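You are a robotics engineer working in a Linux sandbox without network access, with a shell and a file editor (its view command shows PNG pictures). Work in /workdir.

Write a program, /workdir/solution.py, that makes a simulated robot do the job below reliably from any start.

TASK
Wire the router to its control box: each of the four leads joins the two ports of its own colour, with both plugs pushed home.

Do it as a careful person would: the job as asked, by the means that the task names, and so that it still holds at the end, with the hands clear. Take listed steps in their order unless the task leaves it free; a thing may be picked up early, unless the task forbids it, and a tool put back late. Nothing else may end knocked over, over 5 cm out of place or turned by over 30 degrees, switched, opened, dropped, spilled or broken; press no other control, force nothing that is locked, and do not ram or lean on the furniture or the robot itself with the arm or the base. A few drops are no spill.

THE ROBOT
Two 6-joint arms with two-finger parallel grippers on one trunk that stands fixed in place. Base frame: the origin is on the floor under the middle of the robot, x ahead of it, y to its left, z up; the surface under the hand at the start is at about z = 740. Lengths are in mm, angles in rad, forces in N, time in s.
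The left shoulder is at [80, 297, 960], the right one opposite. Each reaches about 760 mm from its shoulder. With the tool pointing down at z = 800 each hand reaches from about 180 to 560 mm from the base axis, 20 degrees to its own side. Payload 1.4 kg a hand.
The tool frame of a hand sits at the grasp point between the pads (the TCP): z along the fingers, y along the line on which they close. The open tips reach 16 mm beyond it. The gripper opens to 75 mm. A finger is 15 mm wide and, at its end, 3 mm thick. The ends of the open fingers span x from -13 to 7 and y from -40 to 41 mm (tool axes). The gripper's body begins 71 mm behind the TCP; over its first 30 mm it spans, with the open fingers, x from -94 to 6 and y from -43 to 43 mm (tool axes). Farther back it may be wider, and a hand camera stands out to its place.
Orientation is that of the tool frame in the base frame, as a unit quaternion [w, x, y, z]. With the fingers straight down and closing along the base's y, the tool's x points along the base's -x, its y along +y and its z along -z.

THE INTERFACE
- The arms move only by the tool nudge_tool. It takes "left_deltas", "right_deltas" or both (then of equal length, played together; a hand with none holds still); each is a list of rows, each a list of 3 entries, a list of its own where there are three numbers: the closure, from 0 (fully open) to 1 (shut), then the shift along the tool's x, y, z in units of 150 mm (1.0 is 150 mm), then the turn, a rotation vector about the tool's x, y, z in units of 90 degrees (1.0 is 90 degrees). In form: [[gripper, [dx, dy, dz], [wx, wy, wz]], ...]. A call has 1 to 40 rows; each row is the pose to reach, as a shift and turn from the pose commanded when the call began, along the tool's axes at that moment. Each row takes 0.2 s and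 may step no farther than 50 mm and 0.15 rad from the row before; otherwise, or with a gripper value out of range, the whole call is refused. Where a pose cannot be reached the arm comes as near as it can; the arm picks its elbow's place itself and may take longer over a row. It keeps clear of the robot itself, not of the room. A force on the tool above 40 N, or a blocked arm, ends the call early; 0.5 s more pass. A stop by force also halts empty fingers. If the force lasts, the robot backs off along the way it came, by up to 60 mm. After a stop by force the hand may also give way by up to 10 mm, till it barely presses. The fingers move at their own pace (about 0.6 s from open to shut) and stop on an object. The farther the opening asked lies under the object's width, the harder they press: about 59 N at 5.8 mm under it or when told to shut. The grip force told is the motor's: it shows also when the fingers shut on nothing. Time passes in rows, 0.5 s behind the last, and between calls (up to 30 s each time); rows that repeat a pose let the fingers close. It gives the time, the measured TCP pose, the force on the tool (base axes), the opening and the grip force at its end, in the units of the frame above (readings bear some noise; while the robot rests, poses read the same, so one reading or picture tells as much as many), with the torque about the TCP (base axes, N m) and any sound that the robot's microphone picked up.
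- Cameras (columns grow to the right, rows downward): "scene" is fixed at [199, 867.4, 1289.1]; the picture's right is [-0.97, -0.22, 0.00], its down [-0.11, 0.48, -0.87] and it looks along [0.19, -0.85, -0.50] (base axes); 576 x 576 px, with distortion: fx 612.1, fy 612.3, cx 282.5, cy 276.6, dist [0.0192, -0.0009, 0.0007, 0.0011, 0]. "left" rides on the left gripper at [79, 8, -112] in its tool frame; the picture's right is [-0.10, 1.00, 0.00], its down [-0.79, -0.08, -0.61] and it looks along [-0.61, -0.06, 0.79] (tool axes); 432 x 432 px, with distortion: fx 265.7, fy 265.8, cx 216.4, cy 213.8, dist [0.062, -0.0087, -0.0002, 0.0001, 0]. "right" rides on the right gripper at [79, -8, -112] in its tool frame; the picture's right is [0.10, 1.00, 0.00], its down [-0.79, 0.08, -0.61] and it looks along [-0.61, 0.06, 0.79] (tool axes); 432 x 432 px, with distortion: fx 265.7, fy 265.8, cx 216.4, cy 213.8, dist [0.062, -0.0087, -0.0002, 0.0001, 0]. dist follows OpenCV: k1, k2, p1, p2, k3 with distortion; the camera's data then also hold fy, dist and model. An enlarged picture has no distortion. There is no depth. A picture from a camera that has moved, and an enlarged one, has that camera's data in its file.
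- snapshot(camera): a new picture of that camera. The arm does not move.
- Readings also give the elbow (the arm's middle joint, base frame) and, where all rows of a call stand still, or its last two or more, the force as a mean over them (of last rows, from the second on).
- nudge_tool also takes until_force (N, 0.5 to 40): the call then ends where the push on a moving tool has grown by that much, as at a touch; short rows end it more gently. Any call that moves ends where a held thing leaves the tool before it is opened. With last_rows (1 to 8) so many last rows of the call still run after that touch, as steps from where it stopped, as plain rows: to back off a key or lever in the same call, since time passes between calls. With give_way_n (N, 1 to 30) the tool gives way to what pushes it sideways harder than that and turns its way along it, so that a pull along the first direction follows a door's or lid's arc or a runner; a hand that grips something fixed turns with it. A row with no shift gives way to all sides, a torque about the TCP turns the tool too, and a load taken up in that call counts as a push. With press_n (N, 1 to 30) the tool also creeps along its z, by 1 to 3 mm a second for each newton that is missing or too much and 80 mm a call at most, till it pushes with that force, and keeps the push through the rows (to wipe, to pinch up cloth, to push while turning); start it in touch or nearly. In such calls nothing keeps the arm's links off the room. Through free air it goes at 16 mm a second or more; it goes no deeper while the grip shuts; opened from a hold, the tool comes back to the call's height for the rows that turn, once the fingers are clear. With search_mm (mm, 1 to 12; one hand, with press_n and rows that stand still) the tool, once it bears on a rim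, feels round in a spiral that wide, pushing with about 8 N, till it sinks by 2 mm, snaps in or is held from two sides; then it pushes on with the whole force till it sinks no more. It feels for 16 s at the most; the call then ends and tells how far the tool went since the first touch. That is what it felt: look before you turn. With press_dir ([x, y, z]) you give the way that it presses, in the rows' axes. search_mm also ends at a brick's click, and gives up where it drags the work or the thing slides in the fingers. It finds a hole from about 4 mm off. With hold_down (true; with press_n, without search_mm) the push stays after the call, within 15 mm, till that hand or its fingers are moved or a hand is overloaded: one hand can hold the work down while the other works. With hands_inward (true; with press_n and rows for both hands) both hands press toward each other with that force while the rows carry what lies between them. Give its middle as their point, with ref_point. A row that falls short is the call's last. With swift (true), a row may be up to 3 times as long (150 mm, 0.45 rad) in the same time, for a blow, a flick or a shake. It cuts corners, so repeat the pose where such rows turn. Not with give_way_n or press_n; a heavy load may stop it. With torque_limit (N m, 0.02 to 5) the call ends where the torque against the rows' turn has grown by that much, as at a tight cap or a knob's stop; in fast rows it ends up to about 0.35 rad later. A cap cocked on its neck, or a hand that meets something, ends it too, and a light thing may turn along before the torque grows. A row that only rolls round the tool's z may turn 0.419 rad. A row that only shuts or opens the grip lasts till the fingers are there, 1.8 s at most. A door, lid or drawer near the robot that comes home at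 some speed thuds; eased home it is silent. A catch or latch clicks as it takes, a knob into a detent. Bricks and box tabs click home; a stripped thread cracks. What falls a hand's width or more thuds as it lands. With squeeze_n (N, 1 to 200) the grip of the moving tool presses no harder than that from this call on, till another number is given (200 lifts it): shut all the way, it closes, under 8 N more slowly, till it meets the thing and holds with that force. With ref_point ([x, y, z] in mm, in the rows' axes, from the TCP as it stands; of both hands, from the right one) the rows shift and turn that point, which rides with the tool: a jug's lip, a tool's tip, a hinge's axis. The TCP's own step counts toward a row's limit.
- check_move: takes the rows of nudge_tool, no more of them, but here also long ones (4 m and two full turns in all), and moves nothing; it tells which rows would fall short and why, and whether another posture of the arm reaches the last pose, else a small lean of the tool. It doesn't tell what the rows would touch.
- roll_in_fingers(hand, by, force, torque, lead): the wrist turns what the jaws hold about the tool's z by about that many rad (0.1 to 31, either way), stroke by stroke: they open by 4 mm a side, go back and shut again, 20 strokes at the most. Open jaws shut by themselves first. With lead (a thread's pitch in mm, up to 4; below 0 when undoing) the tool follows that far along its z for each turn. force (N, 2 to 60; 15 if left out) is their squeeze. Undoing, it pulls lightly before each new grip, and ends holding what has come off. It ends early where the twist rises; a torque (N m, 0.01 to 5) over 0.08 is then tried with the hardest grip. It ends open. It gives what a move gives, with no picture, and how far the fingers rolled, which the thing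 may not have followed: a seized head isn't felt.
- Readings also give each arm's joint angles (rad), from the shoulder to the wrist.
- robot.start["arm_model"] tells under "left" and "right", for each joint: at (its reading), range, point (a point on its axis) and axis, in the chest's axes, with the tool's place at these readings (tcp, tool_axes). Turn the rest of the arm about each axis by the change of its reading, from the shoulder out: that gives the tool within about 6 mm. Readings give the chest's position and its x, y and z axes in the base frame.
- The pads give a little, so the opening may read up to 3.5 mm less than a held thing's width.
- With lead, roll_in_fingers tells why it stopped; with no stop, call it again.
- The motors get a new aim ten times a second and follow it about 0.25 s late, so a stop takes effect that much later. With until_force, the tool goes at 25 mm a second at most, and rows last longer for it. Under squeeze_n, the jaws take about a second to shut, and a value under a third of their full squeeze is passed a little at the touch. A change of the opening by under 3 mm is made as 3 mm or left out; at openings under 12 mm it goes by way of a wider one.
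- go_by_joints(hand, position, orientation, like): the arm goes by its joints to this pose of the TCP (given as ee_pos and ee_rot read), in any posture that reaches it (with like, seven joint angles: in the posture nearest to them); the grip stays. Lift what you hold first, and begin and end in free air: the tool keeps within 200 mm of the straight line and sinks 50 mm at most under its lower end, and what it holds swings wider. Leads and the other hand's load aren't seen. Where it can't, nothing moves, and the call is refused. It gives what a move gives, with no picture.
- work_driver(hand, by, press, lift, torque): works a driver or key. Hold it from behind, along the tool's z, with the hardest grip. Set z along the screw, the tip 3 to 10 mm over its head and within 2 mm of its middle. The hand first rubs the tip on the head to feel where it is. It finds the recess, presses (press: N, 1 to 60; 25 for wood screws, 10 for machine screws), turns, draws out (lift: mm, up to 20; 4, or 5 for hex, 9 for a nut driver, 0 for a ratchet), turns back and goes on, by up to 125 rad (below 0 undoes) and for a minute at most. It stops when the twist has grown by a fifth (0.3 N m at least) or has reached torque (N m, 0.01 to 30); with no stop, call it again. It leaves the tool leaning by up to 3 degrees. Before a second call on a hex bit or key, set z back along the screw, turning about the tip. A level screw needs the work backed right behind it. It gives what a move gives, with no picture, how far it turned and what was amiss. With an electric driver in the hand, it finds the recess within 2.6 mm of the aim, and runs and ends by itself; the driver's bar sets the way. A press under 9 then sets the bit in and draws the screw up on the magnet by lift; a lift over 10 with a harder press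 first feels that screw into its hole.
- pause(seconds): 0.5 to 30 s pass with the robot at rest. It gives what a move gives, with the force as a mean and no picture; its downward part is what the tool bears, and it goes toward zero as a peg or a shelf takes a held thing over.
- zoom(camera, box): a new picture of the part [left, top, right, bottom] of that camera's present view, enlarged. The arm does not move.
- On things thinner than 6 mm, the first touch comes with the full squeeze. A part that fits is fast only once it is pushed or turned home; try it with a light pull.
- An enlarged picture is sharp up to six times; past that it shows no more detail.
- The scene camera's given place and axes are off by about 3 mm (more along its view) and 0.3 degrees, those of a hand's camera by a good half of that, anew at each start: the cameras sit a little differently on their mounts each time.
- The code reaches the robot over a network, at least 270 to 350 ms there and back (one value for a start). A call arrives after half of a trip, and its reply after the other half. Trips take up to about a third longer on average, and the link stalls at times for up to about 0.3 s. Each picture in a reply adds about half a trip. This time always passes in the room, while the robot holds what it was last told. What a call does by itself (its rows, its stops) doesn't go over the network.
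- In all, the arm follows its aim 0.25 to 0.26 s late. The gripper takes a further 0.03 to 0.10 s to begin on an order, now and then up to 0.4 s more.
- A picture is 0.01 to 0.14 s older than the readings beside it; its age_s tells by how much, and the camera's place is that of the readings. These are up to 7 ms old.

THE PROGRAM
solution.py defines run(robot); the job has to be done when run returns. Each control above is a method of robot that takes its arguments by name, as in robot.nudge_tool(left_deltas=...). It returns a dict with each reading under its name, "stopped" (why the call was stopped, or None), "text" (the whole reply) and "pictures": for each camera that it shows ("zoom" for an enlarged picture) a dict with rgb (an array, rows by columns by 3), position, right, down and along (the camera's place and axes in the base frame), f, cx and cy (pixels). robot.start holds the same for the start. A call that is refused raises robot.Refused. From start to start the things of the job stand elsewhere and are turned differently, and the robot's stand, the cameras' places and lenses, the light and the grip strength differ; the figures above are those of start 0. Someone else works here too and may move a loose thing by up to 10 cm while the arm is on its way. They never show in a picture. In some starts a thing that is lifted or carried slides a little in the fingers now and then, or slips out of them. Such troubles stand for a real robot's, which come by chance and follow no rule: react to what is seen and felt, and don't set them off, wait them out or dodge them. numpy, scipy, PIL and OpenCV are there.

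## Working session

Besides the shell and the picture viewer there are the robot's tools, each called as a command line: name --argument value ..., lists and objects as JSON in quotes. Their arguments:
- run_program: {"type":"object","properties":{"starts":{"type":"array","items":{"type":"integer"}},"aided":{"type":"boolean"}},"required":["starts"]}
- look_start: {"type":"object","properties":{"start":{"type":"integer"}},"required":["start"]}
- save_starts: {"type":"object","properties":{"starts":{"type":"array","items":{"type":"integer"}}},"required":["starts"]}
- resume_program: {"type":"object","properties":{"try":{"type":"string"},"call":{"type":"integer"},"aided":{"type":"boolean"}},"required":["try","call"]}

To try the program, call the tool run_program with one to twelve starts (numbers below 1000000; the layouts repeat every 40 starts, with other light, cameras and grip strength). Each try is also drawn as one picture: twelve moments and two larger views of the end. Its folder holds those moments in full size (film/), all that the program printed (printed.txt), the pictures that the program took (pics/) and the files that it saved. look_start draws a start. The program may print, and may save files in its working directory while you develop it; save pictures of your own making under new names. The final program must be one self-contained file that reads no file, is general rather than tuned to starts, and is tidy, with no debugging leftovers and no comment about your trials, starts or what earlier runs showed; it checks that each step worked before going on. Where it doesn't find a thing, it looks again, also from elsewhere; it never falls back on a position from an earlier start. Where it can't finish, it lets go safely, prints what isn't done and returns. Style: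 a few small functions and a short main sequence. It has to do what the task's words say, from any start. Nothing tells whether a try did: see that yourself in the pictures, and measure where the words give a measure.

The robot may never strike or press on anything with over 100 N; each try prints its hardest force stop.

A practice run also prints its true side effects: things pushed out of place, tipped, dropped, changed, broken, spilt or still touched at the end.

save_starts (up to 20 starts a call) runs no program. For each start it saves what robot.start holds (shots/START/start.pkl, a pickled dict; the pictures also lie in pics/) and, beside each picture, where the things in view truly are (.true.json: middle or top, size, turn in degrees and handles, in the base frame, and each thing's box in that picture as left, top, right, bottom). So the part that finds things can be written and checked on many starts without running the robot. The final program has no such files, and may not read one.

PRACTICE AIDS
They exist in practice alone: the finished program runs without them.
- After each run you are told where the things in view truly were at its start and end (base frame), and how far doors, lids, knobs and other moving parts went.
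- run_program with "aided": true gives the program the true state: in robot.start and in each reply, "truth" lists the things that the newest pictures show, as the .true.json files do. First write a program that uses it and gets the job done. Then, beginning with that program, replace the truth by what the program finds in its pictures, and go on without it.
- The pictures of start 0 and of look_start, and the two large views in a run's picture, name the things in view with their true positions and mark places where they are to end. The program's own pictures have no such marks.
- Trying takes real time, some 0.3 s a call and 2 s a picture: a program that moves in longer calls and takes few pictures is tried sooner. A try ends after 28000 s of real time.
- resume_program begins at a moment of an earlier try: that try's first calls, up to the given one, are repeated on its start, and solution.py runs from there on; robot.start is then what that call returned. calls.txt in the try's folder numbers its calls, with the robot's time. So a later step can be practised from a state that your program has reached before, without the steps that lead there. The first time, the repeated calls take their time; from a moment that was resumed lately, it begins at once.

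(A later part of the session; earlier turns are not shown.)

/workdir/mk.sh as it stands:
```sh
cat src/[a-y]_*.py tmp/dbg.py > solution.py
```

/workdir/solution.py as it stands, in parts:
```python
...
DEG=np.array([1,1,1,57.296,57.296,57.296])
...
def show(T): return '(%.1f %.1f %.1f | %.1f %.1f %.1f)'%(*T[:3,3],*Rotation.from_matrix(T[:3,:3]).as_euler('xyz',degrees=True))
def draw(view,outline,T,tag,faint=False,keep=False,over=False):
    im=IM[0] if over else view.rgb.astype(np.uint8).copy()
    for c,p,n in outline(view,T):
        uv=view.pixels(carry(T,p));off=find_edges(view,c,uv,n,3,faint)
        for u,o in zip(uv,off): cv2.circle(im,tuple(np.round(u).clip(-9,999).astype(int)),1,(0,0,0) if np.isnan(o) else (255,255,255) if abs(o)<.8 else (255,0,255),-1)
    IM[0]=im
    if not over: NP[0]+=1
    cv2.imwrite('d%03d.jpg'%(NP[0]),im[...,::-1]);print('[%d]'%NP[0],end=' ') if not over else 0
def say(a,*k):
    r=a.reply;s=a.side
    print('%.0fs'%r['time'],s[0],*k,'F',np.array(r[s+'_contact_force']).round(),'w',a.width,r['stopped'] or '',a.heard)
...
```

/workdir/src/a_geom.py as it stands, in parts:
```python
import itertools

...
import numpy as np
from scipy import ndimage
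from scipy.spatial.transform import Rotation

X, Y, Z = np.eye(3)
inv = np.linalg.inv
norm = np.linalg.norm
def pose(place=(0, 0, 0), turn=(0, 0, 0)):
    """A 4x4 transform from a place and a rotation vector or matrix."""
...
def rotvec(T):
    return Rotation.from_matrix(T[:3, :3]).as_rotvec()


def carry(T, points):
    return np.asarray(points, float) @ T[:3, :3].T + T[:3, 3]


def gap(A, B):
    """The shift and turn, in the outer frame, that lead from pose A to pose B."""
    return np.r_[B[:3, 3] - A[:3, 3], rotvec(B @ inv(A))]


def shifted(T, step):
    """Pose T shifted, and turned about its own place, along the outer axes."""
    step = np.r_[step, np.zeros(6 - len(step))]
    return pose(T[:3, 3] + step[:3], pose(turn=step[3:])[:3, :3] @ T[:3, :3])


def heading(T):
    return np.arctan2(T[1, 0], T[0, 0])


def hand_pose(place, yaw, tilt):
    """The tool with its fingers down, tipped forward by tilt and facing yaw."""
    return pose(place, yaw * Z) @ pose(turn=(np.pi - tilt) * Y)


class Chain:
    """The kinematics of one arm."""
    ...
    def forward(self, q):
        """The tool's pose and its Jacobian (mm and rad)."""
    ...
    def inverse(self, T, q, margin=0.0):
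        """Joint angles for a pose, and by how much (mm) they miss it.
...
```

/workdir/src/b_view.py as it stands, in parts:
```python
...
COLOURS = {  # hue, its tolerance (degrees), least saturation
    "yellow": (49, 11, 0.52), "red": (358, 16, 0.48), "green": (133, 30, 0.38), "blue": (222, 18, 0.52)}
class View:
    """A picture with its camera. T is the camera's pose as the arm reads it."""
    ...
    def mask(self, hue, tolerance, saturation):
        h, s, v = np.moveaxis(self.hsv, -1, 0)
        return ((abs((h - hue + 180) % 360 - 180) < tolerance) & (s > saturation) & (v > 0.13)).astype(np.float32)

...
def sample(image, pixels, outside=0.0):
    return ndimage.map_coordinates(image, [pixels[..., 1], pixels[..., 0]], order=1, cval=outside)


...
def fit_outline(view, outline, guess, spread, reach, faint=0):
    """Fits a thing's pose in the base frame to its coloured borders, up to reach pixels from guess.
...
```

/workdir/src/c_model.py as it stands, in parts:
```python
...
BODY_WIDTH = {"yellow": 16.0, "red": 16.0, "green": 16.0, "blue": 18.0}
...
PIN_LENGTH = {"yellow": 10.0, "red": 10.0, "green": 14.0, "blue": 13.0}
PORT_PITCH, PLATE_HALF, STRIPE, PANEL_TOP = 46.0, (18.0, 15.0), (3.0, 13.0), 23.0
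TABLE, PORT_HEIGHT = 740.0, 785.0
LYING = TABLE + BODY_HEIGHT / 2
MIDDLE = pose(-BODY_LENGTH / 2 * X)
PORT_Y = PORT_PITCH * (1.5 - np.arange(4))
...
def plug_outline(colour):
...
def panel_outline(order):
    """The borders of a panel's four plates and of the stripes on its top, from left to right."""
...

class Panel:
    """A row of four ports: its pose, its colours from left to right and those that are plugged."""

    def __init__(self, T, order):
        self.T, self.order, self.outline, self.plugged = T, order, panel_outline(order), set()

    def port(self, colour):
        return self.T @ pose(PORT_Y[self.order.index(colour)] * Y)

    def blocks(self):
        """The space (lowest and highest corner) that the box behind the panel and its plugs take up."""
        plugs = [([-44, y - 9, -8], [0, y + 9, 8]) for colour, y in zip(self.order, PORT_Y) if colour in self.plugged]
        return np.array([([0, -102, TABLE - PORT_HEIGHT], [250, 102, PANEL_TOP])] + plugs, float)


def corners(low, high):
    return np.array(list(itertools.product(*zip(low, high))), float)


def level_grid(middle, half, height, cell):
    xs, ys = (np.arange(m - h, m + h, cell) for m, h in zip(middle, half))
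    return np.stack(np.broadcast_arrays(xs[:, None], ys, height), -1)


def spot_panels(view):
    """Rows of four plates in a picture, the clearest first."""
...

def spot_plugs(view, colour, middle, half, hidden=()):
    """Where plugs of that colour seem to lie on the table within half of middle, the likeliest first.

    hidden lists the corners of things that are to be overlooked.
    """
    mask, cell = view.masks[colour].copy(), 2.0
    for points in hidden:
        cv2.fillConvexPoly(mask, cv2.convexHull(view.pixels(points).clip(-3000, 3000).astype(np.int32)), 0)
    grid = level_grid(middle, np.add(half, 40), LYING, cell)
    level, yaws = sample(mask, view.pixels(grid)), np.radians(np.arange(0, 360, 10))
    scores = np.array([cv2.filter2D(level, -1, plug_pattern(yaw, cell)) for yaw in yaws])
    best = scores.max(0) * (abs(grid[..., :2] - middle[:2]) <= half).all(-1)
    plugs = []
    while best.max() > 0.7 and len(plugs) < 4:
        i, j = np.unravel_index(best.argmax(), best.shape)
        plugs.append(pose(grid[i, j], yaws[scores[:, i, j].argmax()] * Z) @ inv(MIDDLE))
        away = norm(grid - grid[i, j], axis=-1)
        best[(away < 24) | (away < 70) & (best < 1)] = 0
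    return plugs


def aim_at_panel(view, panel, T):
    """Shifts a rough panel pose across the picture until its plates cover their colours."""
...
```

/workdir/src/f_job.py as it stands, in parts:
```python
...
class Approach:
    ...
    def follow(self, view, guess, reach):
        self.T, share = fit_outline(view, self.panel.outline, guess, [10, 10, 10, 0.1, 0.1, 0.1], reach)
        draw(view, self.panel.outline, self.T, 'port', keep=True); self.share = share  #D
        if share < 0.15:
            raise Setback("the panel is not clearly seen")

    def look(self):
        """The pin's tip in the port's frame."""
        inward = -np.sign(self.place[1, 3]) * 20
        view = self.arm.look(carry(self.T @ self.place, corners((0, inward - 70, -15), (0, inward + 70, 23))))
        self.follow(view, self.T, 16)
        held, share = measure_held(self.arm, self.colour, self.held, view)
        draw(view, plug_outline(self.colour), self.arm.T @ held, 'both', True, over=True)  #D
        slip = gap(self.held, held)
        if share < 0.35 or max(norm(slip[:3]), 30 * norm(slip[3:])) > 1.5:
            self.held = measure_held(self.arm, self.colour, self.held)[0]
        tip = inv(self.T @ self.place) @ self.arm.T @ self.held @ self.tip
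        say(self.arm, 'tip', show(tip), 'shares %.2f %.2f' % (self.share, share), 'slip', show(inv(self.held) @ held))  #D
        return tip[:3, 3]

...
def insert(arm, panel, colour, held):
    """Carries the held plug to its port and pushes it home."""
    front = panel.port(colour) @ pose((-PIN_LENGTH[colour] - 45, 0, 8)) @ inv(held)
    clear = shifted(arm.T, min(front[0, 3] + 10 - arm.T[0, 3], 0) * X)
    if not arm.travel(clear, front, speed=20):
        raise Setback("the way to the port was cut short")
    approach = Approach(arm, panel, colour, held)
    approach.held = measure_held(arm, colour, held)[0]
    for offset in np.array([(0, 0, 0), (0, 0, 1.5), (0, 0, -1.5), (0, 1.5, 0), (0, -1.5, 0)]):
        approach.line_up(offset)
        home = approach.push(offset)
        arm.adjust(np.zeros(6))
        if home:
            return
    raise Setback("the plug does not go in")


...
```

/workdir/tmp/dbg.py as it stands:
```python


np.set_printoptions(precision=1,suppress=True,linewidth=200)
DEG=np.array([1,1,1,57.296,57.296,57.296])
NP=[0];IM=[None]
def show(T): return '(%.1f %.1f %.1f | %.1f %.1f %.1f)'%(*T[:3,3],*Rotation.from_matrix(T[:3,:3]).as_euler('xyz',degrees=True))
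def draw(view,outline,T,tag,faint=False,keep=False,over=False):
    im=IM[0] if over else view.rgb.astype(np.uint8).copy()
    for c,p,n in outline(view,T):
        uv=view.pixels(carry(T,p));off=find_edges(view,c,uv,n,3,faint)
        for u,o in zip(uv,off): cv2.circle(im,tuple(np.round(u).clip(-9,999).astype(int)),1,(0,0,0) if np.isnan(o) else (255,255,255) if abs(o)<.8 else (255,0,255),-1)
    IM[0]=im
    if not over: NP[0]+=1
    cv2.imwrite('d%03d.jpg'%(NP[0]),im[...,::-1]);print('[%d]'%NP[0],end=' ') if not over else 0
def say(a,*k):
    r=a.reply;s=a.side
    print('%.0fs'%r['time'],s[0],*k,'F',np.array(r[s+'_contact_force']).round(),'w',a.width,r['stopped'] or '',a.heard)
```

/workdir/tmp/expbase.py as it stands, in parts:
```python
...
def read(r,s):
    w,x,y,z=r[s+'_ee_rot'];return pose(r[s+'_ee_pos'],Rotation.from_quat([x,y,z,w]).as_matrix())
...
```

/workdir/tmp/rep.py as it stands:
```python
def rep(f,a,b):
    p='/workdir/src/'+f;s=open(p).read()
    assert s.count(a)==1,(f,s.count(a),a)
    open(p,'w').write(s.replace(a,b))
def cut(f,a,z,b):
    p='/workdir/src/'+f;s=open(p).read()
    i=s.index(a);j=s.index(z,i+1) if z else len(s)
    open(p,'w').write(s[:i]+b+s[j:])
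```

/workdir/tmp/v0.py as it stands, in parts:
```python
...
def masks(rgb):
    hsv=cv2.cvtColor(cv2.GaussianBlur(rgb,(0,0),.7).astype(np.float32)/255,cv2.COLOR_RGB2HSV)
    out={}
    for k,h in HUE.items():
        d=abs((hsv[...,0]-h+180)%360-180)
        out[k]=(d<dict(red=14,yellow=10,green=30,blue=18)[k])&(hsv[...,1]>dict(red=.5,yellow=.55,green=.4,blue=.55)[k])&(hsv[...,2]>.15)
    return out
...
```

View /workdir/tmp/t.png

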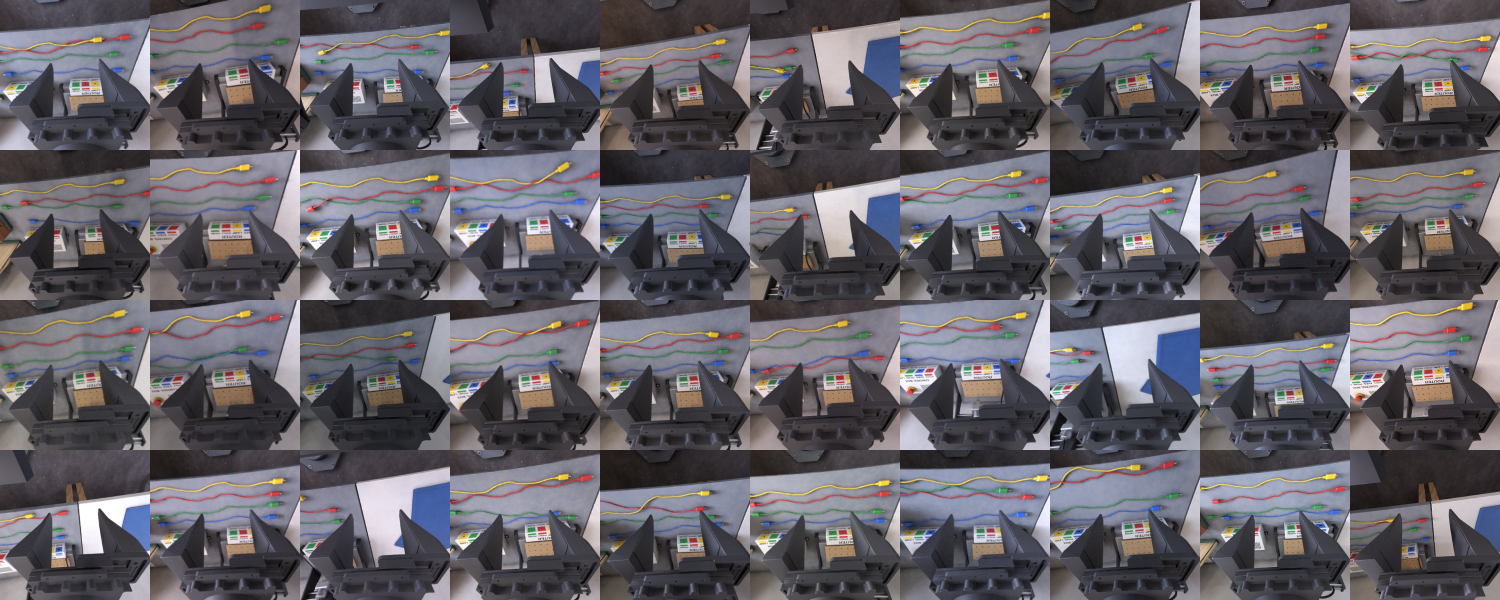

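```bash
cd /workdir; cp -r src tmp/src_v1; cat > tmp/ed.py <<'E'
exec(open('/workdir/tmp/rep.py').read())
rep('a_geom.py','from scipy import ndimage\n','from scipy import ndimage\nfrom scipy.optimize import nnls\n')
rep('b_view.py','''        return ((abs((h - hue + 180) % 360 - 180) < tolerance) & (s > saturation) & (v > 0.13)).astype(np.float32)''',
'''        vivid = (s * np.maximum(1, v / 0.65) > saturation) & (v > 0.13)
        return (vivid & (abs((h - hue + 180) % 360 - 180) < tolerance)).astype(np.float32)''')
cut('c_model.py','class Panel:','def corners','''class Panel:
    """A row of four ports: its pose, its colours from left to right, and how far each plug stands out."""

    def __init__(self, T, order):
        self.T, self.order, self.outline, self.gaps, self.arm = T, order, panel_outline(order), {}, None

    def place(self, colour):
        return pose(PORT_Y[self.order.index(colour)] * Y)

    def port(self, colour):
        return self.T @ self.place(colour)

    def is_home(self, colour):
        return self.gaps.get(colour, np.inf) < 1.5

    def blocks(self):
        """The space (lowest and highest corner) that the box behind the panel and its plugs take up."""
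        plugs = [([-44 - self.gaps[colour], y - 9, -8], [0, y + 9, 8])
                 for colour, y in zip(self.order, PORT_Y) if colour in self.gaps]
        return np.array([([0, -102, TABLE - PORT_HEIGHT], [250, 102, PANEL_TOP])] + plugs, float)


''')
rep('c_model.py','def spot_plugs(view, colour, middle, half, hidden=()):','def spot_plugs(view, colour, middle, half, hidden=(), least=0.7):')
rep('c_model.py','best.max() > 0.7 and','best.max() > least and')
E
python3 tmp/ed.py
cat > src/d_arm.py <<'E'


# ---------------------------------------------------------------- the arms

FULL_OPENING, SAFE_HEIGHT = 75.0, 880.0
STIFFNESS = np.array([80, 80, 80, 10, 10, 10]) * 1e3  # of the joints, N mm / rad
CARE = np.array([0.4, 1, 1, 30, 30, 30])  # how much a plug's errors count, per mm and rad


class Setback(Exception):
    """A step did not work out, so the plug has to be looked for anew."""


def slack(q):
    """How far friction holds each joint behind its order (rad)."""
    return np.array([7, 14 + 19 * np.sin(abs(q[1])), 17, 16, 12, 10]) * 1e-3


def steadiest_change(J, step, lead, limit):
    """The joint change for a small step. Joints rather keep their direction, as turning round is inexact."""
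    J, best = J * CARE[:, None], (np.inf, None)
    for way in np.array(list(itertools.product((1, -1), repeat=6))):
        size, miss = nnls(np.vstack([J * way, 8 * np.eye(6)]), np.r_[CARE * step, np.zeros(6)], maxiter=100)
        doubt = 0.1 * (way * limit - lead) * norm(J, axis=0)
        best = min(best, (np.hypot(miss, norm(doubt[size > 0])), way * size), key=lambda entry: entry[0])
    return best[1]


class Arm:
    """One arm, ordered joint by joint so that friction and softness can be made up for.

    Each joint's order exceeds its measured angle q by lead (friction) and load (a push that is asked for).
    """

    def __init__(self, robot, side):
        self.robot, self.side, self.chain = robot, side, Chain(robot.start, side)
        self.sign = 1 if side == "left" else -1
        self.opening, self.error, self.parked = FULL_OPENING, np.eye(4), False
        self.take(robot.start)
        self.slacken()
        self.lens = View({"pictures": {side: robot.start["pictures"][side]}})
        self.camera = inv(self.T) @ self.lens.T

    def take(self, reply):
        w, x, y, z = reply[self.side + "_ee_rot"]
        self.T = pose(reply[self.side + "_ee_pos"], Rotation.from_quat([x, y, z, w]).as_matrix())
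        self.q = self.chain.inverse(self.T, np.array(reply[self.side + "_joint angles"])[Chain.JOINTS])[0]
        self.width, self.heard, self.reply = reply[self.side + "_width"], reply.get("heard") or "", reply

    def slacken(self):
        """After a stop, the robot's order is the measured pose."""
        self.order, self.lead, self.load = self.q.copy(), np.zeros(6), np.zeros(6)

    def sync(self):
        """Gives the present order anew as an absolute pose, since nudges only add to the last."""
        T = self.chain.forward(self.order)[0]
        x, y, z, w = Rotation.from_matrix(T[:3, :3]).as_quat()
        was = self.T  #D
        try:
            self.take(self.robot.go_by_joints(hand=self.side, position=T[:3, 3].tolist(), orientation=[w, x, y, z],
                                              like=list(self.reply[self.side + "_joint angles"])))
        except self.robot.Refused:
            print('REFUSED sync')  #D
            return
        if norm(gap(was, self.T)[:3]) > 3: say(self, 'SYNC moved', gap(was, self.T) * DEG, (self.order - self.q) * 1e3)  #D
        self.lead = np.clip(self.order - self.q, -slack(self.q), slack(self.q))

    def play(self, orders, **options):
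        """Plays joint orders, one a row. False if the robot stopped on the way."""
        steps, self.error, self.parked = [], np.eye(4), False
        for order in np.clip(orders, *self.chain.range.T):
            last = steps[-1] if steps else self.order
            step = self.chain.forward((last + order) / 2)[1] @ (order - last)
            count = int(max(norm(step[:3]) / 46, norm(step[3:]) / 0.135, abs(order - last).max() / 0.25)) + 1
            steps += list(np.linspace(last, order, count + 1)[1:])
        for first in range(0, len(steps), 40):
            origin, part = inv(self.chain.forward(self.order)[0]), steps[first:first + 40]
            rows = [[1 - self.opening / FULL_OPENING, (D[:3, 3] / 150).tolist(), (rotvec(D) * 2 / np.pi).tolist()]
                    for D in (origin @ self.chain.forward(order)[0] for order in part)]
            self.take(self.robot.nudge_tool(**{self.side + "_deltas": rows}, **options))
            self.order = part[-1]
            if self.reply["stopped"]:
                say(self, 'STOP')  #D
                self.slacken()
                return False
        return True

    def travel(self, *goals, speed=40.0):
        """Moves along straight lines, by speed mm a row. False if the robot stopped on the way."""
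        T, q, orders = self.T, self.q, []
        for goal in goals:
            step = gap(T, goal)
            count = int(max(norm(step[:3]) / speed, norm(step[3:]) / 0.11)) + 1
            for k in range(1, count + 1):
                q, last = self.chain.inverse(shifted(T, step * k / count), q, 0.05)[0], q
                self.lead = np.where(abs(q - last) > 1e-3, np.sign(q - last) * slack(q), self.lead)
                orders.append(q + self.lead)
            T = goal
        self.load = np.zeros(6)
        return self.play(orders + orders[-1:] * 3)

    def adjust(self, part, goal, force=0, gain=0.9):
        """Moves a part that rides with the tool a little toward goal, pushing along goal's x with force."""
        J, limit, before = self.chain.forward(self.q)[1], slack(self.q), self.q
        J[:3] += np.cross(J[3:].T, part[:3, 3] - self.T[:3, 3]).T
        J = np.kron(np.eye(2), goal[:3, :3].T) @ J
        change = gain * steadiest_change(J, gap(inv(goal) @ part, np.eye(4)), self.lead, limit)
        load = J[0] * force / STIFFNESS
        lead = np.where(abs(change) > 3e-4, 0.9 * np.sign(change) * limit + 0.1 * self.lead, self.lead)
        order = self.order + change + lead - self.lead + load - self.load
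        ramp = np.linspace(self.order, order, int(abs(load - self.load).max() / 0.04) + 2)[1:]
        self.load = load
        if self.play([*ramp, order, order]):
            moved = self.q - before
            self.lead = np.clip(lead + change - moved, -limit, limit)
            if not force:
                self.lead = np.where(abs(moved) > 1.5e-3, np.sign(moved) * limit, self.lead)

    def settle(self, part, goal, tolerance):
        """Adjusts until a part, given in the tool's frame, is at goal by the readings."""
        for _ in range(3):
            if norm(CARE * gap(inv(goal) @ self.T @ part, np.eye(4))) > tolerance:
                self.adjust(self.T @ part, goal)

    def relax(self):
        """Stops pushing."""
        order, self.load = self.order - self.load, np.zeros(6)
        self.play(np.linspace(self.order, order, 4))

    def grip(self, opening):
        self.opening = opening
        self.play([self.order] * 5)

    def holds(self, colour):
        return self.opening == 0 and abs(self.width + 1 - BODY_WIDTH[colour]) < 1.5

    def reaches(self, *goals):
        """Whether the tool can take these poses with room to spare in the joints."""
        q = self.chain.at
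        for goal in goals:
            q, miss = self.chain.inverse(goal, q, 0.1)
            if miss > 0.5:
                return False
        return True

    def look(self, points=None, margin=0):
        """A picture, enlarged to the given points."""
        if points is None:
            view = View(self.robot.snapshot(camera=self.side))
        else:
            self.lens.T = self.error @ self.T @ self.camera
            pixels = np.clip(self.lens.pixels(points), 0, self.lens.size)
            half = np.clip(np.ptp(pixels, axis=0).max() / 2 + margin, 36, self.lens.size.min() / 2)
            middle = np.clip((pixels.min(0) + pixels.max(0)) / 2, half, self.lens.size - half)
            view = View(self.robot.zoom(camera=self.side, box=np.r_[middle - half, middle + half].round().tolist()))
        view.T = self.error @ self.T @ self.camera
        return view

    def rise(self, goal):
        """Goes up above everything on the table, and from there to goal."""
        up = shifted(self.T, max(SAFE_HEIGHT - self.T[2, 3], 0) * Z)
        self.opening = FULL_OPENING if self.T[2, 3] > SAFE_HEIGHT - 20 else self.opening
        arrived = self.travel(up, goal)
        self.sync()
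        return arrived

    def park(self):
        if not self.parked:
            self.parked = self.rise(hand_pose((290, 470 * self.sign, 1010), 0.3 * self.sign, 0.1))
E
cat > src/e_find.py <<'E'


# ---------------------------------------------------------------- finding things

def plug_corners(plug):
    return carry(plug, corners((-44, -9, -8), (8, 9, 8)))


def fit_plug(view, colour, guess, spread, reach):
    """A plug's pose, and a score (0 to 1) for how well its outline and its sleeve are seen."""
    T, share = fit_outline(view, plug_outline(colour), guess, spread, reach)
    sleeve = carry(T, np.linspace(-36, -46, 6)[:, None] * X)
    return T, share * (0.5 + 0.5 * sample(view.masks[colour], view.pixels(sleeve)).mean())


def best_fit(fits):
    return max(fits, key=lambda fit: fit[1])


def overlook(arm, x, y):
    """Takes a wide picture of the table in front of a panel at about x, y."""
    arm.rise(hand_pose((250, y, 1020), 0, np.arctan2(x - 135, 315) - 0.56))
    if arm.width < FULL_OPENING - 5:
        arm.grip(FULL_OPENING)
    return arm.look()


def level(eye, T):
    """The turn about the eye that makes a panel seen at T level and brings it to its true height."""
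    error = np.eye(4)
    for _ in range(3):
        slopes = np.cross([T[:3, 3] - eye, T[:3, 1]], Z)[:, :2]
        turn = pose(eye, np.r_[np.linalg.solve(slopes, [PORT_HEIGHT - T[2, 3], -T[2, 1]]), 0]) @ pose(-eye)
        T, error = turn @ T, turn @ error
    return error


def measure_gaps(view, panel, T):
    """Notes which ports of a panel seen at T hold a plug, and how far each stands out."""
    panel.gaps = {}
    for colour in COLOURS:
        port = T @ panel.place(colour)
        plug, score = best_fit(fit_plug(view, colour, port @ pose(-x * X), [3, 0.3, 0.3, 0.02, 0.02, 0.02], 4)
                               for x in (0, 4, 8, 12))
        if score > 0.3:
            panel.gaps[colour] = -(inv(port) @ plug)[0, 3]
        if score > 0.15: print(colour, '%.2f %.1f' % (score, -(inv(port) @ plug)[0, 3]), end='; ')  #D


def measure_panel(arm, view, panel):
    """Measures a panel from above, and learns from it how the camera truly leans."""
    spread = [30, 30, 30, 0.1, 0.1, 0.1]
    rough = fit_outline(view, panel.outline, aim_at_panel(view, panel, panel.T), spread, 6)[0]
    close = arm.look(carry(rough, corners((-45, -100, -15), (15, 100, 23))))
    T, share = fit_outline(close, panel.outline, rough, spread, 10)
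    draw(close, panel.outline, T, 'panel')  #D
    if share < 0.4:
        print('PANEL unclear', share)  #D
        return False
    measure_gaps(close, panel, T)
    arm.error = level(view.T[:3, 3], T)
    view.T, T = arm.error @ view.T, arm.error @ T
    panel.T = pose(T[:3, 3], heading(T) * Z)
    print('panel', panel.order[0], round(share, 2), show(T))  #D
    return True


def find_panels(arms):
    """Both panels, the left one first."""
    panels = []
    for (x, y), (arm, other) in itertools.product([(650, 170), (560, 60), (650, 320), (480, 200)], [arms, arms[::-1]]):
        other.park()
        view = overlook(arm, x, y * arm.sign)
        panel = next((panel for panel in spot_panels(view)
                      if all(norm(panel.T[:3, 3] - known.T[:3, 3]) > 150 for known in panels)), None)
        if panel and measure_panel(arm, view, panel):
            panels.append(panel)
        if len(panels) == 2:
            panels.sort(key=lambda panel: -panel.T[1, 3])
            panels[0].arm, panels[1].arm = arms
            return panels
    raise Setback("the two rows of ports were not found")


def survey(arms, panel, aside=0):
    """Measures a panel anew, and gives a wide picture of the table before it."""
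    next(arm for arm in arms if arm is not panel.arm).park()
    view = overlook(panel.arm, panel.T[0, 3], panel.T[1, 3] + aside * panel.arm.sign)
    measure_panel(panel.arm, view, panel)
    return view


def spot_loose(view, colour, panels, viewed):
    """Where plugs of that colour seem to lie in the survey of one panel."""
    hidden = [carry(panel.T, corners(low - margin, high + margin)) for panel in panels for low, high in panel.blocks()
              for margin in [np.array([2, 2, 2] if panel is viewed else [15, 30, 5])]]
    return spot_plugs(view, colour, viewed.T[:3, 3] - 130 * X, (190, 380), hidden)


def lead_order(arms, panels):
    """The colours, beginning with the lead that lies nearest to the ports, so that none gets covered."""
    view = survey(arms, panels[0])
    spots = {colour: spot_loose(view, colour, panels, panels[0]) for colour in COLOURS}
    return sorted(COLOURS, key=lambda colour: -spots[colour][0][0, 3] if spots[colour] else 0)


def measure_lying(view, colour, rough):
    """The pose of a lying plug, which may point either way, and its score."""
    best = (rough, 0)
    for guess in (rough, rough @ MIDDLE @ pose(turn=np.pi * Z) @ inv(MIDDLE)):
        reach = 8 * view.f[0] / norm(guess[:3, 3] - view.T[:3, 3])
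        T, score = fit_plug(view, colour, guess, [15, 15, 15, 0.07, 0.07, 0.3], reach)
        if abs((T @ MIDDLE)[2, 3] - LYING) < 25:
            best = best_fit([best, (T, score)])
        if best[1] > 0.6:
            break
    draw(view, plug_outline(colour), best[0], 'plug'); print('plug', colour, round(best[1], 2), show(best[0]))  #D
    return best


def find_plug(arms, panels, panel, colour):
    """The plug for a port: the one that sits in it, else the loose one farthest toward the panel's side."""
    for viewed, aside in itertools.product([panel] + [p for p in panels if p is not panel], (0, 110, -110)):
        view, found = survey(arms, viewed, aside), None
        if colour in panel.gaps:
            return panel.port(colour) @ pose(-panel.gaps[colour] * X)
        for rough in spot_loose(view, colour, panels, viewed):
            if found is None or (rough[1, 3] - found[1, 3]) * panel.arm.sign > 100:
                plug, score = measure_lying(viewed.arm.look(plug_corners(rough), 12), colour, rough)
                if score > 0.5:
                    found = pose(np.r_[plug[:2, 3], LYING], heading(plug) * Z)
        if found is not None:
            return found
    raise Setback("no loose plug was seen")
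E
cat > src/f_pick.py <<'E'


# ---------------------------------------------------------------- taking a plug

GRASP = hand_pose((-23, 0, 12.5), 0, np.radians(32))  # the tool in the frame of the plug it holds
Grasp = collections.namedtuple("Grasp", "cost swing pose opening")


def hand_points(opening):
    """Points on the fingers, the gripper's body and the camera, in the tool's frame."""
    rims = [(8, -5, opening / 2 + 3, 16), (8, -35, opening / 2 + 12, -25), (6, -70, opening / 2 + 25, -70),
            (6, -94, 45, -72), (100, 65, 30, -97)]
    return np.array([(x, y, z) for back, front, half, z in rims
                     for x in np.linspace(back, front, 4) for y in (-half, 0, half)])


def clearance(points, panels):
    """How near the points come to the boxes and to what is plugged into them."""
    return min(np.maximum(low - local, local - high).max(1).min()
               for panel in panels for local in [carry(inv(panel.T), points)] for low, high in panel.blocks())


def best_grasp(arm, plug, panels, like=0):
    """The easiest way to take a lying plug. The hand may stand swung against it, as the fingers turn it."""
    ways = [Grasp(np.inf, 0, GRASP, 0)]
    for swing in np.radians([0, 8, -8, 15, -15, 22, -22, 30, -30, 38, -38, 45, -45]):
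        grasp, opening = MIDDLE @ pose(turn=swing * Z) @ inv(MIDDLE) @ GRASP, 31 + 18 * abs(swing)
        if arm.reaches(plug @ grasp, shifted(plug @ grasp, 60 * Z)):
            room = clearance(carry(plug @ grasp, hand_points(opening)), panels)
            cost = np.degrees(abs(swing) + abs(swing - like)) / 2 + 6 * max(10 - room, 0)
            ways.append(Grasp(cost, swing, grasp, opening))
    return min(ways, key=lambda way: way.cost)


def reaches_port(arm, port, grasp=GRASP):
    return arm.reaches(*(port @ pose(x * X) @ grasp for x in (-70, 30)))


def choose_arm(arms, plug, port, panels):
    """The arm that takes the plug most easily, best one that also reaches the port."""
    costs = {arm: best_grasp(arm, plug, panels).cost + 10 * (arm.sign * (port[1, 3] + plug[1, 3]) < 0)
             + 45 * (not reaches_port(arm, port)) for arm in arms}
    print('costs', {a.side: round(c) if c < 1e9 else 'x' for a, c in costs.items()})  #D
    if min(costs.values()) == np.inf:
        raise Setback("the plug is out of reach")
    return min(arms, key=costs.get)


def upright(plug):
    """A lying plug's pose with no more lean than the readings' error accounts for."""
    flat = pose(plug[:3, 3], heading(plug) * Z)
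    return flat @ MIDDLE @ pose(turn=np.clip(rotvec(inv(flat) @ plug), -0.1, 0.1)) @ inv(MIDDLE)


def close_in(arm, colour, plug, panels):
    """Brings the open fingers down around a lying plug, looking again on the way."""
    way = best_grasp(arm, plug, panels)
    arm.rise(shifted(plug @ way.pose, 110 * Z))
    view = arm.look(plug_corners(plug), 75)
    guesses = spot_plugs(view, colour, (plug @ MIDDLE)[:3, 3], (70, 70), least=0.5) + [plug]
    for height in (45, 16, 0):
        plug, score = best_fit(measure_lying(view, colour, guess) for guess in guesses)
        if height:
            way = best_grasp(arm, upright(plug), panels, way.swing)
        if score < 0.45 or way.cost == np.inf:
            raise Setback("the plug is not clearly seen within reach")
        arm.opening, goal = way.opening, upright(plug) @ pose(height * Z)
        if not arm.travel(goal @ way.pose, speed=max(height / 2, 8)):
            raise Setback("the hand met something")
        say(arm, 'down', height, 'swing', round(np.degrees(way.swing)), gap(arm.T, goal @ way.pose) * DEG)  #D
        arm.settle(inv(way.pose), goal, 1.3 + height / 6)
        if height:
            view, guesses = arm.look(plug_corners(plug), 25), [plug]
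    return way


def pick(arm, colour, plug, panels):
    """Takes a lying plug and lifts it. Gives the place where it lay between the shut fingers."""
    way = close_in(arm, colour, plug, panels)
    arm.grip(0)
    say(arm, 'shut')  #D
    if not arm.holds(colour):
        arm.look(plug_corners(arm.T @ inv(GRASP)), 20)  #D
        if arm.width > BODY_WIDTH[colour] and way.swing:
            arm.travel(shifted(arm.T, np.r_[0, 0, 2, 0, 0, 1.3 * way.swing]), speed=10)
        let_go(arm)
        raise Setback("the fingers did not shut flat on the plug")
    place = arm.T @ inv(GRASP)
    arm.travel(shifted(arm.T, 50 * Z), speed=15)
    return place


def let_go(arm):
    arm.grip(max(arm.width + 13, 30))
    arm.travel(arm.T @ pose(-45 * Z), speed=12)


def put_down(arm, held, place):
    """Lays the held plug on the table."""
    goal = place @ pose(Z) @ inv(held)
    back = shifted(arm.T, min(goal[0, 3] - arm.T[0, 3], 0) * X + max(goal[2, 3] + 50 - arm.T[2, 3], 0) * Z)
    arm.travel(back, shifted(goal, 50 * Z), speed=20)
    arm.travel(goal, speed=10)
    say(arm, 'put down', show(place))  #D


def handover_place(arm, other, place, port, panels):
    """A place on the way to the port where one arm can lay the plug down for the other."""
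    step = gap(place, port @ pose((-130, 0, place[2, 3] - PORT_HEIGHT)))
    places = [shifted(place, step * part) for part in np.linspace(0.2, 1, 9)]
    costs = [best_grasp(other, p, panels).cost + 2 * k if arm.reaches(p @ GRASP) else np.inf for k, p in enumerate(places)]
    return places[np.argmin(costs)] if min(costs) < np.inf else place
E
cat > src/g_job.py <<'E'


# ---------------------------------------------------------------- plugging in

class Insertion:
    """A plug on its way into a port, both followed in the hand's pictures.

    held is the plug's pose in the tool's frame, T the panel's as the arm sees it from where it stands.
    """

    def __init__(self, arm, panel, colour):
        self.arm, self.panel, self.colour = arm, panel, colour
        self.held, self.T, self.length = inv(GRASP), panel.T, PIN_LENGTH[colour]

    def port(self):
        return self.T @ self.panel.place(self.colour)

    def tip(self):
        return self.arm.T @ self.held @ pose(self.length * X)

    def goal(self, tip):
        """The tool's pose that puts the pin's tip there in the port's frame."""
        return self.port() @ pose(tip - self.length * X) @ inv(self.held)

    def fit_held(self, view, reach):
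        spread = [4, 1.5, 4, 0.02, 0.1, 0.02]
        T, share = fit_outline(view, plug_outline(self.colour), self.arm.T @ self.held, spread, reach, reach)
        return inv(self.arm.T) @ T, share - reach / 400

    def see_plug(self, view=None):
        """Measures how the plug sits in the fingers, unless the given picture shows it unmoved."""
        if not self.arm.holds(self.colour):
            raise Setback("the plug has left the fingers")
        if view:
            held, share = self.fit_held(view, 4)
            draw(view, plug_outline(self.colour), self.arm.T @ held, 'both', True, over=True)  #D
            if share > 0.55 and norm((inv(self.held) @ held)[:3, 3]) < 1:
                return
        view = self.arm.look(plug_corners(self.arm.T @ self.held), 12)
        held, share = best_fit(self.fit_held(view, reach) for reach in (6, 16, 40))
        draw(view, plug_outline(self.colour), self.arm.T @ held, 'held', True); print('held', round(share, 2), show(GRASP @ held))  #D
        if share < 0.3:
            raise Setback("the plug is not clearly seen in the fingers")
        self.held = held

    def see_panel(self, afresh=False):
        if afresh:
            view = self.arm.look()
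            self.T = aim_at_panel(view, self.panel, self.T)
        else:
            inward = -np.sign(self.panel.place(self.colour)[1, 3]) * 20
            view = self.arm.look(carry(self.port(), corners((0, inward - 70, -15), (0, inward + 70, 23))))
        self.T, share = fit_outline(view, self.panel.outline, self.T, [10, 10, 10, 0.1, 0.1, 0.1], 10 if afresh else 16)
        draw(view, self.panel.outline, self.T, 'port', keep=True); self.share = share  #D
        if share < 0.15:
            raise Setback("the panel is not clearly seen")
        return view

    def look(self):
        """The pin's tip in the port's frame."""
        self.see_plug(self.see_panel())
        say(self.arm, 'tip', show(inv(self.port()) @ self.tip()), '%.2f' % self.share)  #D
        return (inv(self.port()) @ self.tip())[:3, 3]

    def check_hold(self):
        """Makes sure that the plug can go home as it is held."""
        home = self.panel.port(self.colour) @ inv(self.held)
        if clearance(carry(home, hand_points(BODY_WIDTH[self.colour])), [self.panel]) < 2 or not self.arm.reaches(home):
            raise Setback("the plug sits badly in the fingers")

    def bring(self):
        """Carries the plug to a hand's breadth before its port."""
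        self.see_plug()
        self.check_hold()
        front = self.goal(np.array([-48, 0, 6]))
        if not self.arm.travel(shifted(self.arm.T, min(front[0, 3] - self.arm.T[0, 3], 0) * X), front, speed=20):
            raise Setback("the way to the port was cut short")
        self.arm.sync()
        self.see_panel(afresh=True)
        self.see_plug()
        self.check_hold()

    def retake(self):
        """Takes hold of a plug that sits in its port but is not home."""
        depth = (self.length - self.panel.gaps.pop(self.colour)) * X
        self.arm.rise(self.goal(depth) @ pose((20, 0, -70)))
        self.see_panel(afresh=True)
        self.arm.opening = 30
        for back in (45, 20, 0):
            self.see_panel()
            self.arm.travel(self.goal(depth) @ pose(-back * Z), speed=10)
        self.see_panel()
        self.arm.settle(self.held, self.goal(depth) @ self.held, 1.3)
        self.arm.grip(0)
        self.see_plug()

    def enter(self, offset):
        """Feeds the pin into the hole, always moving forward. False if it has missed."""
        self.arm.travel(self.goal(offset - 20 * X), speed=10)
        for _ in range(10):
            tip = self.look()
            miss = norm((tip - offset)[1:])
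            if tip[0] > 2:
                return True
            if tip[0] > 0 and miss < 0.6:
                break
            depth = 3 if miss < 0.6 and tip[0] > -5 else tip[0] + max(1.5, -tip[0] / 2)
            self.arm.adjust(self.tip(), self.port() @ pose(offset + depth * X))
        print('   force 8')  #D
        self.arm.adjust(self.tip(), self.port() @ pose(offset + 2 * X), 8)
        return self.look()[0] > 1.8

    def push(self):
        """Pushes ever harder until the plug snaps home. False if it does not."""
        self.check_hold()
        for force in (10, 19, 25, 30, 34):
            tip = (inv(self.port()) @ self.tip())[:3, 3]
            print('   force', force)  #D
            self.arm.adjust(self.tip(), self.port() @ pose(tip + X), force, 0.7)
            snapped = bool(self.arm.heard)
            if self.look()[0] > self.length - (2 if snapped else 0.7):
                return True
        return False

    def plug_in(self, entered):
        """Tries the hole's middle first, then a little to each side."""
        for offset in np.array([(0, 0, 0), (0, 0, 0), (0, 0, 1.2), (0, 0, -1.2), (0, 1.2, 0), (0, -1.2, 0)]):
            if (entered or self.enter(offset)) and self.push():
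                self.panel.gaps[self.colour] = 0.0
                return
            self.arm.relax()
            self.arm.travel(self.goal(offset - 38 * X), speed=10)
            self.arm.sync()
            entered = False
        raise Setback("the plug does not go in")


def connect(arms, panels, panel, colour):
    """One try at getting a port its plug. The hand ends empty."""
    plug, port = find_plug(arms, panels, panel, colour), panel.port(colour)
    if panel.is_home(colour):
        return
    entered = colour in panel.gaps
    arm = max(arms, key=lambda arm: 2 * reaches_port(arm, port) + (arm is panel.arm)) if entered \
        else choose_arm(arms, plug, port, panels)
    other, insertion = next(other for other in arms if other is not arm), Insertion(arm, panel, colour)
    other.park()
    place = port @ pose((-130, 0, LYING - PORT_HEIGHT)) if entered else pick(arm, colour, plug, panels)
    try:
        if not entered and not reaches_port(arm, port):
            insertion.see_plug()
            place = handover_place(arm, other, place, port, panels)
            raise Setback("only the other arm reaches the port")
        insertion.retake() if entered else insertion.bring()
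        insertion.plug_in(entered)
    finally:
        arm.relax()
        if arm.opening == 0 and arm.width > 8 and not panel.is_home(colour):
            put_down(arm, insertion.held, place)
        let_go(arm)


def wire(arms, panels):
    """Plugs lead after lead, then checks all ports and goes over those that are not home."""
    ports = list(itertools.product(lead_order(arms, panels), panels))
    for _ in range(3):
        for (colour, panel), attempt in itertools.product(ports, range(4)):
            if not panel.is_home(colour):
                try:
                    print('=====', colour, panel.arm.side, attempt)  #D
                    connect(arms, panels, panel, colour)
                except Setback as setback:
                    print(f"{colour} plug, {panel.arm.side} box: {setback}")
        for panel in panels:
            survey(arms, panel)
        ports = [(colour, panel) for colour, panel in ports if not panel.is_home(colour)]
        if not ports:
            break
    return [f"{colour} plug at the {panel.arm.side} box" for colour, panel in ports]


def run(robot):
    arms = [Arm(robot, "left"), Arm(robot, "right")]
    try:
        for arm in arms:
            arm.sync()
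        undone = wire(arms, find_panels(arms))
    except (Setback, robot.Refused) as reason:
        undone = [f"the wiring, as {reason}"]
    for arm in arms:
        arm.park()
    print("Not done: " + "; ".join(undone) if undone else "All eight plugs are home.")
E
rm src/f_job.py; sed -i 's/^import itertools/import collections\nimport itertools/' src/a_geom.py
cat > tmp/log.sh <<'E'
sed -e 's/stopped in row \([0-9]*\) ([a-z]* hand): the arm was blocked[^;]*; the commanded pose is now the measured one/BLK\1/' $1/printed.txt | grep -v -e levelled -e 'STOP.*BLK' | awk '/^   force/{printf "\nf%s ",$2;p=1;next}{printf "%s%s",p?"":"\n",$0;p=0}' | cut -c1-170
E
sh mk.sh; python3 -c "import solution"; python3 -m pyflakes solution.py 2>/dev/null | head
```

```text
(no output)
```

```bash
cd /workdir; cat >> tmp/dbg.py <<'E'
import builtins
def print(*k,**o):
    with open('log.txt','a') as f: builtins.print(*k,**o,file=f)
    if k and isinstance(k[0],str) and (k[0].startswith(('Not done','All eight'))): builtins.print(*k)
E
sed -i 's#\$1/printed.txt#$1/log.txt#' tmp/log.sh; sh mk.sh
```

```text
(no output)
```

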